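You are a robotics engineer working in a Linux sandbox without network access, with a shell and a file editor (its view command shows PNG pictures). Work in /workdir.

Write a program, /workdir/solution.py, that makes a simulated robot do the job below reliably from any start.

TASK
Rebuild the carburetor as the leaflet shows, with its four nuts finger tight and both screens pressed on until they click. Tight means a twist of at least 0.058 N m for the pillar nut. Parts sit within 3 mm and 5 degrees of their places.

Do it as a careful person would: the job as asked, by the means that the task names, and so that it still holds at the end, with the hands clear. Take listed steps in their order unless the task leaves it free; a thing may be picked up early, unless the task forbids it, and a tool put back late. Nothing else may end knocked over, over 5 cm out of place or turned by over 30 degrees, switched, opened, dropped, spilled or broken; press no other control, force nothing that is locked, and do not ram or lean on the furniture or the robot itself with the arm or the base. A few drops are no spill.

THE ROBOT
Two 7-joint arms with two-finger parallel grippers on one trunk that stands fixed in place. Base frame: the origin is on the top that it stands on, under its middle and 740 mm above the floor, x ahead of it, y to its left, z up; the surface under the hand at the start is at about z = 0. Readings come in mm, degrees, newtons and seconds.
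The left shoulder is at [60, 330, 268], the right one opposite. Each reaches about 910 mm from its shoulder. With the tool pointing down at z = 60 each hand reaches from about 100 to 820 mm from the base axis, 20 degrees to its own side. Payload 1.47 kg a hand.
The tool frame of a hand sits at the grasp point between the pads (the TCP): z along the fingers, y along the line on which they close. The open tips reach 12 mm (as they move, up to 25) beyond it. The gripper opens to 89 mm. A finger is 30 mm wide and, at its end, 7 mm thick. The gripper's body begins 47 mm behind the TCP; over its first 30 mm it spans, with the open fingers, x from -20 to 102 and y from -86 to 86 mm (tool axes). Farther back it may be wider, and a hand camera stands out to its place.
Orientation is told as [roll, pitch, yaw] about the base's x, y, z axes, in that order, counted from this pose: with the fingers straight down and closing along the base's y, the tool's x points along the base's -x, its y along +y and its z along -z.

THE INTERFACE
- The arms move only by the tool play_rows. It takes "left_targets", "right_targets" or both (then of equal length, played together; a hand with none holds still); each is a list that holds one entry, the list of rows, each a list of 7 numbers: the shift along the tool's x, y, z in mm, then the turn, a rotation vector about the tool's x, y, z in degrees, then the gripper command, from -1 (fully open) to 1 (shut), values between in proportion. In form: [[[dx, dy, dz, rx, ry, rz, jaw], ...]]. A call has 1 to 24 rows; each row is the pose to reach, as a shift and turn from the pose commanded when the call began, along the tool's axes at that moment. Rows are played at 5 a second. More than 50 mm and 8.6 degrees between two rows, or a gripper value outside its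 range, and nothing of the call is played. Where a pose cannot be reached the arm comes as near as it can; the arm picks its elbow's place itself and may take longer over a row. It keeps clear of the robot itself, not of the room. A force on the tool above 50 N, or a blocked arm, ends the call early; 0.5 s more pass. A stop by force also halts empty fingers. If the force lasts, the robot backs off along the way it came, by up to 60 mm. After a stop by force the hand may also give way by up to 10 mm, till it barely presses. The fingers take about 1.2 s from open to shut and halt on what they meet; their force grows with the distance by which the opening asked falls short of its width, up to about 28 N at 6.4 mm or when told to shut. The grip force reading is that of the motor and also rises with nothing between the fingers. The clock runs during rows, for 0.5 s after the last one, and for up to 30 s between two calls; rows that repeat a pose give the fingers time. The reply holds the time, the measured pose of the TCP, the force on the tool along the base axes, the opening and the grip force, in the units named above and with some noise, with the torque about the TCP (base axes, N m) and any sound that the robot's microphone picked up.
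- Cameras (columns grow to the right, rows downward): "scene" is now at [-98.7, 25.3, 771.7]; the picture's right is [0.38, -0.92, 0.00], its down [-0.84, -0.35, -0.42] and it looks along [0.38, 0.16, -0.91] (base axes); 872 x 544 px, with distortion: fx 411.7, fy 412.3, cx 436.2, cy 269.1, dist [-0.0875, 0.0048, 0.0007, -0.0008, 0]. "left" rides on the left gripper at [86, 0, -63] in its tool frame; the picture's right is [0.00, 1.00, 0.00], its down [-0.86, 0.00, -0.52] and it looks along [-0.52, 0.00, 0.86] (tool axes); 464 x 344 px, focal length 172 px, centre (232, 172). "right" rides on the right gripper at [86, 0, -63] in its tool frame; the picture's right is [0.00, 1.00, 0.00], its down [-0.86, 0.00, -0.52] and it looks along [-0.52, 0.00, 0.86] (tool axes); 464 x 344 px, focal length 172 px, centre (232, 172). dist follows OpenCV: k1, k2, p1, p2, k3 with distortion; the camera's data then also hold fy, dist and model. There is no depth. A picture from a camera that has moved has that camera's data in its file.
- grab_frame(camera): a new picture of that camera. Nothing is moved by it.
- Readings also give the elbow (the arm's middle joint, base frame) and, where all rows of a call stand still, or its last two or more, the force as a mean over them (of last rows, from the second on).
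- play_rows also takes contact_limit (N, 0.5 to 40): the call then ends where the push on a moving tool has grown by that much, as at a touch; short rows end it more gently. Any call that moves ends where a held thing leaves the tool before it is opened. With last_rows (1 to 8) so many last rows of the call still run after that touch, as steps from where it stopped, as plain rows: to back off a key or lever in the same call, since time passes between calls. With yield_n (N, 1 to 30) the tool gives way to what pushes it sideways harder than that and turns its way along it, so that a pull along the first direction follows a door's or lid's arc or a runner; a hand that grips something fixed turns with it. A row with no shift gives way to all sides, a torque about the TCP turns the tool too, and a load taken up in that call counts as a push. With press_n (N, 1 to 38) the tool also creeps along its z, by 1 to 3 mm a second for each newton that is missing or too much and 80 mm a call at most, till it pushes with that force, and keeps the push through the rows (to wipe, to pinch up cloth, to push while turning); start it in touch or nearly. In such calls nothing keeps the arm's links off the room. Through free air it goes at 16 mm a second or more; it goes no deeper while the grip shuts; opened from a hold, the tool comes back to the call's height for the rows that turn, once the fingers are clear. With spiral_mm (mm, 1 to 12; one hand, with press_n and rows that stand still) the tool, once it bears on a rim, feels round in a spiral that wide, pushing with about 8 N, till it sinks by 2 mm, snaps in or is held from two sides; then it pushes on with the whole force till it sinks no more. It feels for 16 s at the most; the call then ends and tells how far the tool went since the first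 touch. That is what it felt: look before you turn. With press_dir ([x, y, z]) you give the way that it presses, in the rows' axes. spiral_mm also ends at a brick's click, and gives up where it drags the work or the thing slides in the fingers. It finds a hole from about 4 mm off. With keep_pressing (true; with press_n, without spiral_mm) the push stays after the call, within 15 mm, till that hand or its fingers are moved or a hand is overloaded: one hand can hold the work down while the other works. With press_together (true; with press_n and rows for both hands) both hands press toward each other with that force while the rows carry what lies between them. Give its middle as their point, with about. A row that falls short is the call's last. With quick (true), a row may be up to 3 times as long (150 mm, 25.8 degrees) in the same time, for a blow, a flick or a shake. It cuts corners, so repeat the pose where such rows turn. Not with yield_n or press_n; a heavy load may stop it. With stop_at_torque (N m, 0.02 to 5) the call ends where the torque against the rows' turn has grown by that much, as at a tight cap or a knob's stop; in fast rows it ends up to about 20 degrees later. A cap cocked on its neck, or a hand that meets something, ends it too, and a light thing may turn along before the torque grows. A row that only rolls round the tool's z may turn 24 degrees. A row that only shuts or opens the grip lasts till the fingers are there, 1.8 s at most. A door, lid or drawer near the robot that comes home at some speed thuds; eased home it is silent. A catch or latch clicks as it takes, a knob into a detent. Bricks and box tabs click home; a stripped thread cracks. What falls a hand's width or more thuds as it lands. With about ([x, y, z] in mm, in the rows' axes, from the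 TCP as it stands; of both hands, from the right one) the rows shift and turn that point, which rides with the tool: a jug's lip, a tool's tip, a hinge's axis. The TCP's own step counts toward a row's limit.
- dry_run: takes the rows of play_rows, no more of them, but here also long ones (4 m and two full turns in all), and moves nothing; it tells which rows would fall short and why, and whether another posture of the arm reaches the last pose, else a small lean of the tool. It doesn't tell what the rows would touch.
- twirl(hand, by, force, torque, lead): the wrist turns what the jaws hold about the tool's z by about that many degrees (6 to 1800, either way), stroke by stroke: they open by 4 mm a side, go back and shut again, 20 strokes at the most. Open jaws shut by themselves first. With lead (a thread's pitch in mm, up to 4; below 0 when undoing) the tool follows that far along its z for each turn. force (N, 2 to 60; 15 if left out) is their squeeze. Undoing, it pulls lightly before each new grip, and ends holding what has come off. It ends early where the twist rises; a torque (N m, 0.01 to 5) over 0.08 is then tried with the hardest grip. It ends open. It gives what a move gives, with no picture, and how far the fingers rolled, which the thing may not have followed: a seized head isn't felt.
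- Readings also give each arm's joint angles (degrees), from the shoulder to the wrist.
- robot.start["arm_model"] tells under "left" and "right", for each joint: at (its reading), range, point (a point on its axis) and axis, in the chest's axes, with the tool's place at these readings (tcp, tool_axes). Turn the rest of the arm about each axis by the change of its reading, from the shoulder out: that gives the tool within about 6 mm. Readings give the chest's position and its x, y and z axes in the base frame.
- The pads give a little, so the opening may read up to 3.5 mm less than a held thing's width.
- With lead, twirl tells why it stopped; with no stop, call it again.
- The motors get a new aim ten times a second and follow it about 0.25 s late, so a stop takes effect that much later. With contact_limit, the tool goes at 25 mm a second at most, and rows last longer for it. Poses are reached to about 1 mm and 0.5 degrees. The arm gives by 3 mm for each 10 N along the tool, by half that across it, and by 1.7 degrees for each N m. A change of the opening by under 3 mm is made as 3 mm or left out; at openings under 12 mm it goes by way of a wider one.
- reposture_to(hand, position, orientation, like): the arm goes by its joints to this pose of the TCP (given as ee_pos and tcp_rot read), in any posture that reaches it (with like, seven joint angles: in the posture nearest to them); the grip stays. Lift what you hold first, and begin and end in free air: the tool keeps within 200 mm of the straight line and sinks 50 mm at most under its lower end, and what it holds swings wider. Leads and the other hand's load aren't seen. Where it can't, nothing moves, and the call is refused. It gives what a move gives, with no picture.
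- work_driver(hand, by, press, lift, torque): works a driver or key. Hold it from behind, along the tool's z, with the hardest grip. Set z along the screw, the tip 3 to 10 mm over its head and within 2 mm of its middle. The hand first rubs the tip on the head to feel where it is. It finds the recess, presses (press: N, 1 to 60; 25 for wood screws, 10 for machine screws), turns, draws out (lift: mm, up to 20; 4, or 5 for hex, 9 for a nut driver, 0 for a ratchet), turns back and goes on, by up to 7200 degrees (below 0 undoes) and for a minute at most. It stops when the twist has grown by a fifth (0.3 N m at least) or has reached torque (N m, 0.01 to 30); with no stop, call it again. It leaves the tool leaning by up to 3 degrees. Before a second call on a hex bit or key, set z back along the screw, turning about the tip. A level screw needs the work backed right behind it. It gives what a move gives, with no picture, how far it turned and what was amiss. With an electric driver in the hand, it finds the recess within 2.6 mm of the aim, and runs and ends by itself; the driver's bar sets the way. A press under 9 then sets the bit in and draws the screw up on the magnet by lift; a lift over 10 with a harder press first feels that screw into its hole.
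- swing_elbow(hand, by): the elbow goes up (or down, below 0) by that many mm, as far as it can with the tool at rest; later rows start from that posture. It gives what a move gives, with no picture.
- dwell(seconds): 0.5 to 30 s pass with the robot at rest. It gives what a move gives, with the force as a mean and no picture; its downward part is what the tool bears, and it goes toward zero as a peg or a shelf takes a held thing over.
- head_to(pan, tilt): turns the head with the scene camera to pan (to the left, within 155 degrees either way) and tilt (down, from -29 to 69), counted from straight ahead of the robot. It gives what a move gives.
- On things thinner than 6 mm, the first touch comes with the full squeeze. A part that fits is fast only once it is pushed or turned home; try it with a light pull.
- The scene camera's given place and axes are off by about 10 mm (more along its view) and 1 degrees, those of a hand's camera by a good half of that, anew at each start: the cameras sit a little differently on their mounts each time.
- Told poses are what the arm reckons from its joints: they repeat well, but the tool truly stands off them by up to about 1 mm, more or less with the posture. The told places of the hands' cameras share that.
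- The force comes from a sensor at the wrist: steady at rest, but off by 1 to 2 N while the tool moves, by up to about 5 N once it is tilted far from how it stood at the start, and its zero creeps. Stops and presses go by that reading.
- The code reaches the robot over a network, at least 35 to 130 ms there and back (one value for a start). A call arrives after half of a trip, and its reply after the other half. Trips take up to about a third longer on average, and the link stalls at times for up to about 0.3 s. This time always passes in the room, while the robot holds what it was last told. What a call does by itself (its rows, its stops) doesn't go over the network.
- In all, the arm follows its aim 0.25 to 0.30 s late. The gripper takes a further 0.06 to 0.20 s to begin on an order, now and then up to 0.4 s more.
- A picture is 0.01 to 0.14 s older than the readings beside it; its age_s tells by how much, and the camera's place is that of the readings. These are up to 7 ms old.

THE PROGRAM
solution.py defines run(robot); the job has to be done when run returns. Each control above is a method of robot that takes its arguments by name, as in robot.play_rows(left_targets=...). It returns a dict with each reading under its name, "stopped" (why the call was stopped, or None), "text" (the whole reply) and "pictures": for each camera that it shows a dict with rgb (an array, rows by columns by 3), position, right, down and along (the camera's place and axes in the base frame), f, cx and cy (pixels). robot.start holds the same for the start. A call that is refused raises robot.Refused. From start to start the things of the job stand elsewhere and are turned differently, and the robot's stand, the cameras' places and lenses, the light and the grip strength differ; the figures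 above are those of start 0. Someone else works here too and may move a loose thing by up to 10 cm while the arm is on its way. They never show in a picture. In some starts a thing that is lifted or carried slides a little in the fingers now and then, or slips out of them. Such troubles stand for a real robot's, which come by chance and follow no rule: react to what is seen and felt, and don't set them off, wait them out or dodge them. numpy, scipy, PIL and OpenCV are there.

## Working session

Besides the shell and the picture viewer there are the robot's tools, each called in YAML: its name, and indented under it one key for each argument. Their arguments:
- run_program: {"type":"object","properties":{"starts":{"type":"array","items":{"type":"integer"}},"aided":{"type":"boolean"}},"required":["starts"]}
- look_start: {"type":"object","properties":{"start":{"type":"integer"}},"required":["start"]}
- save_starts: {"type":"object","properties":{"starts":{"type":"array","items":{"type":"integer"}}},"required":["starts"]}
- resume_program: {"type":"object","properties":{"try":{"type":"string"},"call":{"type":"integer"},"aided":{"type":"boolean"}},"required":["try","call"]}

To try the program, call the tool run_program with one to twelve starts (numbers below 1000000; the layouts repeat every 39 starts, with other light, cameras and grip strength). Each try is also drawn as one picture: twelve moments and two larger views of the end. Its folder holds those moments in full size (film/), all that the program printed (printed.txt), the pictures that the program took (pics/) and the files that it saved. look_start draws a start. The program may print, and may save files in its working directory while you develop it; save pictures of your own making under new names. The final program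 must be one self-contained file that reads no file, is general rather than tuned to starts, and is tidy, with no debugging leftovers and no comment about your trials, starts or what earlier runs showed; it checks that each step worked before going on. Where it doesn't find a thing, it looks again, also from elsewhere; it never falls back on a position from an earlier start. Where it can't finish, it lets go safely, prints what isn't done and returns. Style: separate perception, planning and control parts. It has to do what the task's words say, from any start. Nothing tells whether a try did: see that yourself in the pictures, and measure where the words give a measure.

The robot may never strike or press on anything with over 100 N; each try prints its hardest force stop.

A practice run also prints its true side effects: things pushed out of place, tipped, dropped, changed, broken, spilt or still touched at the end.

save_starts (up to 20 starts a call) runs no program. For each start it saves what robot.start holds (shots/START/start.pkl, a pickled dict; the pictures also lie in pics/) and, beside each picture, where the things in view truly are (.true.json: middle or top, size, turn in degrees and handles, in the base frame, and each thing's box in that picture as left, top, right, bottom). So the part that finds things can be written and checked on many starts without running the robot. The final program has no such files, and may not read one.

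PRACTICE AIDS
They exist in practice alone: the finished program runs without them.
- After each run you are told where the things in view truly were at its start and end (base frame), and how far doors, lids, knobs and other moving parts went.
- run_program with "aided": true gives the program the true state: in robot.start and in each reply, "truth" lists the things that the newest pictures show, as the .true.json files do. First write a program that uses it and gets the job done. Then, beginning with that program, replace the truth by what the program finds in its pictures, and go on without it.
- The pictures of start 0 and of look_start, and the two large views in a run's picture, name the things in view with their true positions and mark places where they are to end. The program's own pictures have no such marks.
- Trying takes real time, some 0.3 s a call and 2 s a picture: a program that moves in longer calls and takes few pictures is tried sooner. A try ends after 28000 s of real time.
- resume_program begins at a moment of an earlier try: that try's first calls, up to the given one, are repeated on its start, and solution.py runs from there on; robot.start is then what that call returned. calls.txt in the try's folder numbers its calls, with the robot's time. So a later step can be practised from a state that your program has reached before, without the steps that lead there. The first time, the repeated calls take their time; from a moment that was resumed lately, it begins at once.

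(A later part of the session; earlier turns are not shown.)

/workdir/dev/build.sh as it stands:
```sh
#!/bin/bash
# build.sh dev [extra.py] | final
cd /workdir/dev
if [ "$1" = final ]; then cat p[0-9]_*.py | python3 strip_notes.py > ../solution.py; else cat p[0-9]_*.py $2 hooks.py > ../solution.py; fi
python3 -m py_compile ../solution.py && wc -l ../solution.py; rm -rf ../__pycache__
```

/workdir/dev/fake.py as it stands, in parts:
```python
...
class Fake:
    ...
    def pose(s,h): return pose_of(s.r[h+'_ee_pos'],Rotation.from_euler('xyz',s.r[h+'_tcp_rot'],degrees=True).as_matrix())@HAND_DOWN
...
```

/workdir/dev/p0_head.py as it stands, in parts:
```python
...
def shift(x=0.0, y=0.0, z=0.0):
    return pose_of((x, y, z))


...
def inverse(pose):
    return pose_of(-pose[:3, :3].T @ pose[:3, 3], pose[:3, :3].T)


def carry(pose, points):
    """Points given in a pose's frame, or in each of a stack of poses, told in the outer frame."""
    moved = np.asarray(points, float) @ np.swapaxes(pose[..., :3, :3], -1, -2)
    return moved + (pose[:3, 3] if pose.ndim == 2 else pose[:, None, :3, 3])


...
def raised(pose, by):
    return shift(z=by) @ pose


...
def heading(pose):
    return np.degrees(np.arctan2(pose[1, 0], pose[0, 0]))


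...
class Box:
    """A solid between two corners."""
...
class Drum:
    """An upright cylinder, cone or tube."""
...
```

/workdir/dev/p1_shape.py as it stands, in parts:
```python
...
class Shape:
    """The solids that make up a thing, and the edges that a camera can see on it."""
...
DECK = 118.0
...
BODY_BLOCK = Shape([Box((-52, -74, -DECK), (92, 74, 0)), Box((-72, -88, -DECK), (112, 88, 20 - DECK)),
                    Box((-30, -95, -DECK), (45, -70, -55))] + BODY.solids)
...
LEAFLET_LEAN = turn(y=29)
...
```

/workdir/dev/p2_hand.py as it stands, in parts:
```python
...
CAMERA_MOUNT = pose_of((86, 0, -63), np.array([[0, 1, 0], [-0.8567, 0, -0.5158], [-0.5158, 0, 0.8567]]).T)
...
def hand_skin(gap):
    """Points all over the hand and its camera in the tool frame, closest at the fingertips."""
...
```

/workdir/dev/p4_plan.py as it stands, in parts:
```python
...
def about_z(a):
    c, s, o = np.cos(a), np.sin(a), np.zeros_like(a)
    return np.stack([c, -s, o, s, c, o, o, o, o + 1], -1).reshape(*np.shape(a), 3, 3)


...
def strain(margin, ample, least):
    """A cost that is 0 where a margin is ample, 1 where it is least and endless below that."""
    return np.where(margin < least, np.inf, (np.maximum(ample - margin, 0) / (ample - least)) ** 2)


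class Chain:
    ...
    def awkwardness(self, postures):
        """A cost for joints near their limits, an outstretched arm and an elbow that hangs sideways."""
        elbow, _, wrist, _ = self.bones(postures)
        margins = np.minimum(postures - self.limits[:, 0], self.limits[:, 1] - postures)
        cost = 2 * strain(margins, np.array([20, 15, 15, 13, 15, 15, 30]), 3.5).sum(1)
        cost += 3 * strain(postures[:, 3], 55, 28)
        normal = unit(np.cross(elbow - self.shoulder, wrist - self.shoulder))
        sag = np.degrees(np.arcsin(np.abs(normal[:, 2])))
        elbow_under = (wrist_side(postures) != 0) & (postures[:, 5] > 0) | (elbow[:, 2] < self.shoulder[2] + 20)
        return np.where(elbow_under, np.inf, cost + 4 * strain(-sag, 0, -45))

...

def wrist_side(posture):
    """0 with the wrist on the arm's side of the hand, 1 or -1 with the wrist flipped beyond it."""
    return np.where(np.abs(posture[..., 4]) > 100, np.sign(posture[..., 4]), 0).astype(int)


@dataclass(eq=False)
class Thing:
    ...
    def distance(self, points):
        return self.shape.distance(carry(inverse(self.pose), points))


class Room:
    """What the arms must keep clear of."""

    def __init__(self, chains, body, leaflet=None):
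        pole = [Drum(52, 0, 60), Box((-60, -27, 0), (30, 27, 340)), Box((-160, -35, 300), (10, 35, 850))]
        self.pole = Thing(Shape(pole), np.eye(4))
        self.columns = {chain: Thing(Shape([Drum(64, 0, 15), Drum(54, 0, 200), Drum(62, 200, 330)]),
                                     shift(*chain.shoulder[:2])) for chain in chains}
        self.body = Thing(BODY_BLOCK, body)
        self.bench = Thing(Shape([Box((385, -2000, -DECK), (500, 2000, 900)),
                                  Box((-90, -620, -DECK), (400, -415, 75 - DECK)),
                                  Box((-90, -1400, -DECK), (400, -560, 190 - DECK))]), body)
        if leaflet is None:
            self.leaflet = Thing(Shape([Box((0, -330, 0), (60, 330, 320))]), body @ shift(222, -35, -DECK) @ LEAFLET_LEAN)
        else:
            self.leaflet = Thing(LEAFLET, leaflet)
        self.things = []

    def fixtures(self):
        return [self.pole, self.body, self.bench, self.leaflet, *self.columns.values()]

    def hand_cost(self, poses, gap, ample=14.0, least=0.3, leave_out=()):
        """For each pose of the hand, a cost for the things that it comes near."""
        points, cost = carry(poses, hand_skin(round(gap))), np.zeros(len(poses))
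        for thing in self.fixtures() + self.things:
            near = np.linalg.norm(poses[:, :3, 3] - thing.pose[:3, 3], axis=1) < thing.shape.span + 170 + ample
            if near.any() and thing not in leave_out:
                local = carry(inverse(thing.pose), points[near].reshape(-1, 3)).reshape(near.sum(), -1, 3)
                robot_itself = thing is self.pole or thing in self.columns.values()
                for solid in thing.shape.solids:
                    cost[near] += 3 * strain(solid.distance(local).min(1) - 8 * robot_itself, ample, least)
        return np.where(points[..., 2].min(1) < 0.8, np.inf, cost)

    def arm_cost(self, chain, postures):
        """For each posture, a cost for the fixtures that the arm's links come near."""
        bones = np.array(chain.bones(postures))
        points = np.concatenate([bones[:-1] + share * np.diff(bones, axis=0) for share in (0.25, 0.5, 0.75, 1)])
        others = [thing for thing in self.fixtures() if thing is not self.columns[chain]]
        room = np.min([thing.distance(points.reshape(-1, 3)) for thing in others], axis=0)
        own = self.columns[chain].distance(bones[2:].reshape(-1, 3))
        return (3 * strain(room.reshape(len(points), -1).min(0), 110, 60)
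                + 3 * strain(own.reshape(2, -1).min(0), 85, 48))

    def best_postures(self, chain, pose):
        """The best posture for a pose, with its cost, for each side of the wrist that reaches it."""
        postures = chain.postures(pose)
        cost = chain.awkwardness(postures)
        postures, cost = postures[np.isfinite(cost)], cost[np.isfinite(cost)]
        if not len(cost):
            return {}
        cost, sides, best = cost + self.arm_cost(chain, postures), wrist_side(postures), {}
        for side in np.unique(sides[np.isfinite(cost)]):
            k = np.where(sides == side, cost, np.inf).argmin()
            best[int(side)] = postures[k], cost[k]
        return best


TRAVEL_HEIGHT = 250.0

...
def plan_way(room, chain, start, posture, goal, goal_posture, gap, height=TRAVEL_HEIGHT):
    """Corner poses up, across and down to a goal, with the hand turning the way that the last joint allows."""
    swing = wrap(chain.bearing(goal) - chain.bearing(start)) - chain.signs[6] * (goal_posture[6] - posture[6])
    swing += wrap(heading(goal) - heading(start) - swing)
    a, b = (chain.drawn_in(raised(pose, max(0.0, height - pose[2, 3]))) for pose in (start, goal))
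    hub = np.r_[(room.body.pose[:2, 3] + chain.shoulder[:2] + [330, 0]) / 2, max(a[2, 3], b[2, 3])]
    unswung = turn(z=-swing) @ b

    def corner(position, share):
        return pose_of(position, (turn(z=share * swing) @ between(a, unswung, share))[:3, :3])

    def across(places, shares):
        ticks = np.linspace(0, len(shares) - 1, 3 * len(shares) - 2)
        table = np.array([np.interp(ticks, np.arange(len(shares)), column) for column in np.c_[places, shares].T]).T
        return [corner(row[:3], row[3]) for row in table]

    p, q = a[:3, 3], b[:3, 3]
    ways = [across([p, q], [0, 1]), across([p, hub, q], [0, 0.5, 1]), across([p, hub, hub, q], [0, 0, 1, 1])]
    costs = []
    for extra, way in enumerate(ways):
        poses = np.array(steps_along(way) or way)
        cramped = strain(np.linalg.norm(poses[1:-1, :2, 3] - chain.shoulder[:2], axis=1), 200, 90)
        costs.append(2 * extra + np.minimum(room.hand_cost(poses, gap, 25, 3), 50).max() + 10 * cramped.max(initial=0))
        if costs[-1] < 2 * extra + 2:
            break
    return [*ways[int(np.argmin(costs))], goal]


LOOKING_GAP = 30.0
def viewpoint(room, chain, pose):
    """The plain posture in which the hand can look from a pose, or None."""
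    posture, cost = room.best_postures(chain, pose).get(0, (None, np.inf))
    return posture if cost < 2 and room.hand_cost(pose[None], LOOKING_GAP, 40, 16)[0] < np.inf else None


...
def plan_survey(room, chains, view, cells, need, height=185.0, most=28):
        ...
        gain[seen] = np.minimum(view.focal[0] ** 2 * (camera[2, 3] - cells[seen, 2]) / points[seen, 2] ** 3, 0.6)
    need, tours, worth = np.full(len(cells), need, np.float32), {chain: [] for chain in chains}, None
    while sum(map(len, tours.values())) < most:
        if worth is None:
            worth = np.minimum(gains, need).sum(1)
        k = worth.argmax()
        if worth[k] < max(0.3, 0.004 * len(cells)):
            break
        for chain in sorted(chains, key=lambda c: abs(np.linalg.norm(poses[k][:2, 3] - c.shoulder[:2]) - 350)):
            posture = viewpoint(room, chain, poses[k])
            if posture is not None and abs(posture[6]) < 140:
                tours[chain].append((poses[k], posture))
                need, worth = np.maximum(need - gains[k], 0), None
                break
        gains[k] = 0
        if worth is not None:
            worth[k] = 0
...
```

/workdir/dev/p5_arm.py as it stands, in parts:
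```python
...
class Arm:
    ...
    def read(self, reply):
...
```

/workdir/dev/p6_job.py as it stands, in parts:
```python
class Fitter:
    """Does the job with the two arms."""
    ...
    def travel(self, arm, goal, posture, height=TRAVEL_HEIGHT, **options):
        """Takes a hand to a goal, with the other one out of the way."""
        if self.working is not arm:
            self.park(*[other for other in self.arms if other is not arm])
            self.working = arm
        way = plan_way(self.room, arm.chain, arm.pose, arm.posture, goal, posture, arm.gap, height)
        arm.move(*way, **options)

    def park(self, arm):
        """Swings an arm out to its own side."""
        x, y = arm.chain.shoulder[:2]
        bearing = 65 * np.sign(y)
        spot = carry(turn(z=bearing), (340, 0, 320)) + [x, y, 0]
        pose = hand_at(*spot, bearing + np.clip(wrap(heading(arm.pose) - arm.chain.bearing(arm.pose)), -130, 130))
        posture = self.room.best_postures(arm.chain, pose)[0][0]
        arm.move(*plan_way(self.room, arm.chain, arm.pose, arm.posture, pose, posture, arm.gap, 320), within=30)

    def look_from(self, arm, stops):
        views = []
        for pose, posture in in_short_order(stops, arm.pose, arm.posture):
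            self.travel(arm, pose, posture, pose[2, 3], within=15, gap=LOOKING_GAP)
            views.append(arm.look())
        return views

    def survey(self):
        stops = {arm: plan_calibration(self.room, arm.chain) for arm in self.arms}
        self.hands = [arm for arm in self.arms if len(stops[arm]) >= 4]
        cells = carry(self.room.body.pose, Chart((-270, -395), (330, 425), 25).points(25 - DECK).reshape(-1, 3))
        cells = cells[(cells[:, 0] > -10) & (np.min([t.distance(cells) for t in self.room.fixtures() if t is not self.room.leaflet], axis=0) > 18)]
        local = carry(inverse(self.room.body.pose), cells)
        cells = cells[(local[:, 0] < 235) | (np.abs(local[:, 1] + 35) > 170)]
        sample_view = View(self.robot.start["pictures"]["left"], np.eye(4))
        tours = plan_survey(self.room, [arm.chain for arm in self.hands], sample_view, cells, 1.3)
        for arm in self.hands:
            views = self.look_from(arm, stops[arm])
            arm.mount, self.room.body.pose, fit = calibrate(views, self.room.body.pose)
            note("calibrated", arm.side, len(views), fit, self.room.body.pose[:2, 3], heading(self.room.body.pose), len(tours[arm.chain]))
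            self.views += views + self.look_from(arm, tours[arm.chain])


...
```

View /workdir/runs/008_start0/film.png

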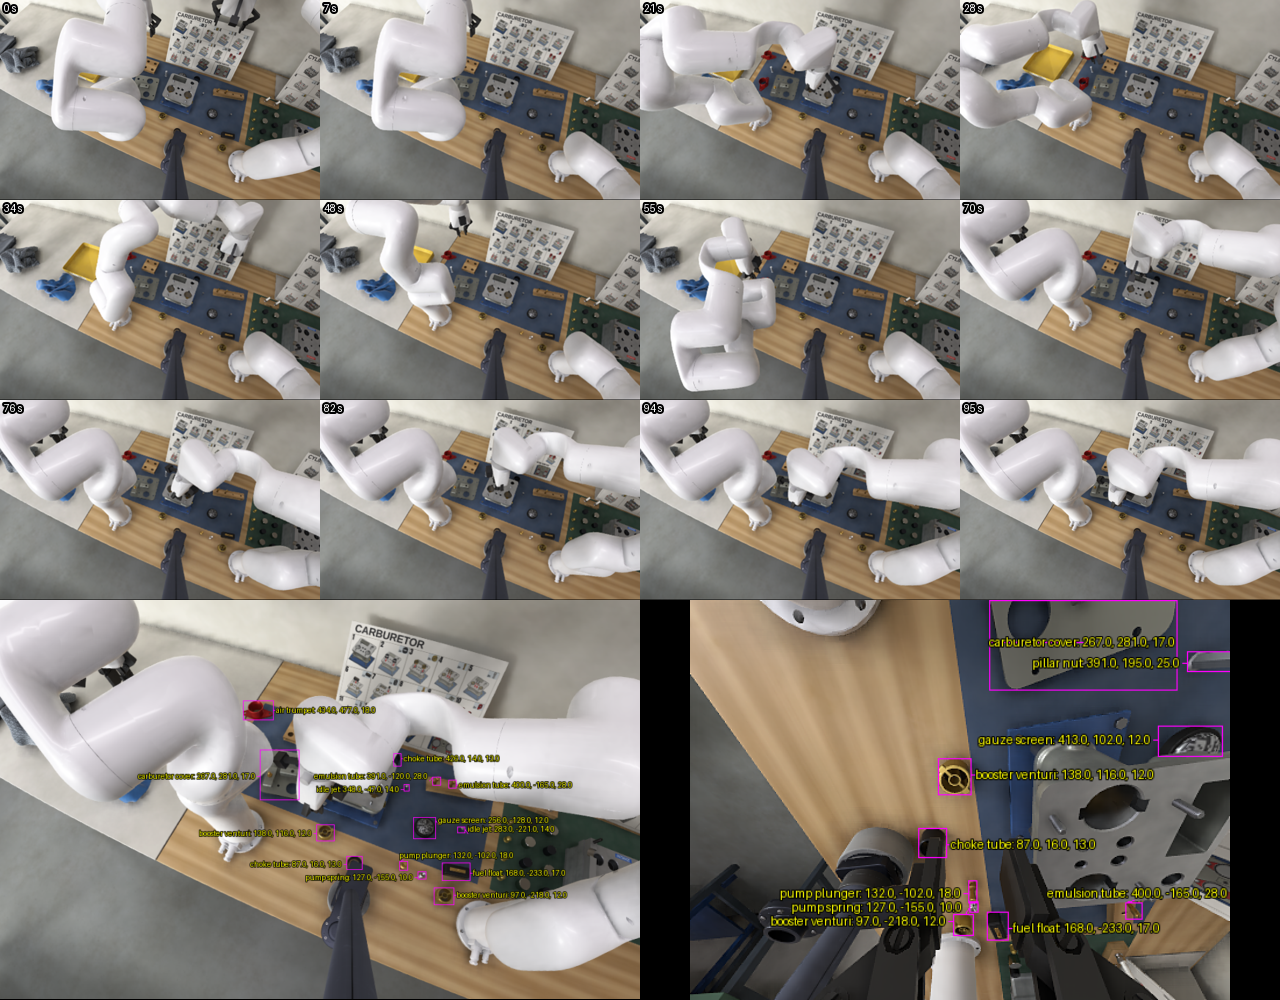

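```bash
cd /workdir/dev
python3 - <<'E'
s=open('p4_plan.py').read()
a=s.index('class Room:'); b=s.index('TRAVEL_HEIGHT')
s=s[:a]+'''class Room:
    """What the arms must keep clear of."""

    def __init__(self, chains, body):
        pole = [Drum(52, 0, 60), Box((-60, -27, 0), (30, 27, 340)), Box((-160, -35, 300), (10, 35, 850))]
        column = [Drum(64, 0, 15), Drum(54, 0, 200), Drum(62, 200, 330)]
        self.pole = Thing(Shape(pole), np.eye(4))
        self.columns = {chain: Thing(Shape(column), shift(*chain.shoulder[:2])) for chain in chains}
        self.idle_arms = {chain: Thing(Shape([Drum(128, 205, 620)]), shift(*chain.shoulder[:2])) for chain in chains}
        self.body = Thing(BODY_BLOCK, body)
        wall, next_station = Box((385, -2000, 0), (500, 2000, 1000)), Box((-90, -1400, 0), (400, -560, 190))
        self.bench = Thing(Shape([wall, next_station, Box((-90, -620, 0), (400, -415, 75))]), raised(body, -DECK))
        self.leaflet = Thing(Shape([Box((0, -330, 0), (60, 330, 320))]), body @ shift(222, -35, -DECK) @ LEAFLET_LEAN)
        self.things = []

    def robot_itself(self, chain):
        return [self.pole, *self.columns.values(), *(idle for c, idle in self.idle_arms.items() if c is not chain)]

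    def hand_cost(self, chain, poses, gap, ample=14.0, least=0.3, leave_out=()):
        """For each pose of a hand, a cost for the things that it comes near."""
        points, cost = carry(poses, hand_skin(round(gap))), np.zeros(len(poses))
        itself = self.robot_itself(chain)
        for thing in [*itself, self.body, self.bench, self.leaflet, *self.things]:
            near = thing.distance(poses[:, :3, 3]) < 165 + ample
            if near.any() and thing not in leave_out:
                local = carry(inverse(thing.pose), points[near].reshape(-1, 3)).reshape(near.sum(), -1, 3)
                for solid in thing.shape.solids:
                    cost[near] += 3 * strain(solid.distance(local).min(1) - 8 * (thing in itself), ample, least)
        return np.where(points[..., 2].min(1) < 0.8, np.inf, cost)

    def arm_cost(self, chain, postures, pose):
        """For each posture, a cost for what the arm's links come near, its own shoulder included."""
        bones = np.array(chain.bones(postures))
        points = np.concatenate([bones[:-1] + share * np.diff(bones, axis=0) for share in (0.25, 0.5, 0.75, 1)])
        others = [thing for thing in self.robot_itself(chain) if thing is not self.columns[chain]]
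        room = np.min([thing.distance(points) for thing in [*others, self.body, self.bench, self.leaflet]], axis=(0, 1))
        housing = chain.shoulder + about_z(np.radians(postures[:, 0] * chain.signs[0])) @ [0, 78 * chain.signs[0], 0]
        balls = [(bones[2], 50), (bones[3], 42), (carry(pose, (0, 0, -110)), 55), (carry(pose, (80, 0, -80)), 30)]
        own = [self.columns[chain].distance(middle) - radius for middle, radius in balls[:2]]
        own += [np.linalg.norm(middle - housing, axis=1) - 52 - radius for middle, radius in balls]
        return 3 * strain(room, 110, 60) + 3 * strain(np.min(own, axis=0), 35, 2)

    def best_postures(self, chain, pose):
        """The best posture for a pose, with its cost, for the plain wrist and for the flipped one."""
        postures = chain.postures(pose)
        cost = chain.awkwardness(postures)
        postures, cost, best = postures[np.isfinite(cost)], cost[np.isfinite(cost)], {}
        cost = cost + self.arm_cost(chain, postures, pose)
        for flip in np.unique(flipped(postures[np.isfinite(cost)])):
            k = np.where(flipped(postures) == flip, cost, np.inf).argmin()
            best[bool(flip)] = postures[k], cost[k]
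        return best


'''+s[b:]
a=s.index('def wrist_side'); b=s.index('@dataclass')
s=s[:a]+'''def flipped(posture):
    """Whether the wrist lies beyond the hand, which lets the hand come close to the arm's own foot."""
    return np.abs(posture[..., 4]) > 100


'''+s[b:]
s=s.replace('''        elbow_under = (wrist_side(postures) != 0) & (postures[:, 5] > 0) | (elbow[:, 2] < self.shoulder[2] + 20)
        return np.where(elbow_under, np.inf,''','''        contorted = flipped(postures) & ((postures[:, 4] < 0) | (postures[:, 5] > 0))
        return np.where(contorted | (elbow[:, 2] < self.shoulder[2] + 20), np.inf,''')
s=s.replace("room.hand_cost(poses, gap, 25, 3)","room.hand_cost(chain, poses, gap, 25, 3)")
s=s.replace("room.best_postures(chain, pose).get(0,","room.best_postures(chain, pose).get(False,")
s=s.replace("room.hand_cost(pose[None], LOOKING_GAP","room.hand_cost(chain, pose[None], LOOKING_GAP")
s=s.replace("abs(np.linalg.norm(poses[k][:2, 3] - c.shoulder[:2]) - 350)","np.linalg.norm(poses[k][:2, 3] - c.shoulder[:2])")
open('p4_plan.py','w').write(s)
s=open('p6_job.py').read()
s=s.replace("(340, 0, 320)","(440, 0, 320)").replace("pose)[0][0]","pose)[False][0]")
s=s.replace("for t in self.room.fixtures() if t is not self.room.leaflet]","for t in [self.room.pole, self.room.body, *self.room.columns.values()]]")
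s=s.replace('''            self.travel(arm, pose, posture, pose[2, 3], within=15, gap=LOOKING_GAP)
''','''            try:
                self.travel(arm, pose, posture, pose[2, 3], within=15, gap=LOOKING_GAP)
            except Setback as e:
                note("view failed", e, pose[:3, 3], heading(pose), arm.pose[:3, 3], arm.posture)
''')
open('p6_job.py','w').write(s)
E
cat > /tmp/a.py <<'E'
exec(open('dv.py').read()); exec(open('fake.py').read())
import time
def note(*a): print(*a)
calibrate=lambda v,b:(CAMERA_MOUNT,b,1)
for n in (0,6,16):
    t=time.time(); r=Fake(n); f=Fitter(r); f.survey(); print(n,'sim',r.t,'cpu',time.time()-t)
E
python3 - < /tmp/a.py; ./build.sh dev
```

```text
calibrated left 5 1 [251.63  66.84] -0.061216296943618 13
calibrated right 5 1 [251.63  66.84] -0.061216296943618 8
  jump right [419. 140. 185.] [173. -60. -90.  97. -61.  87. -90.] [  85.   32.  -42.   89.   22.   67. -141.]
0 sim 97.39999999999998 cpu 3.1705334186553955
calibrated left 5 1 [256.4  272.06] -0.447826455038074 23
6 sim 82.79999999999997 cpu 3.3373806476593018
calibrated left 5 1 [307.09 327.42] -0.08054532163191704 21
16 sim 76.99999999999999 cpu 3.2767341136932373
1042 ../solution.py
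```

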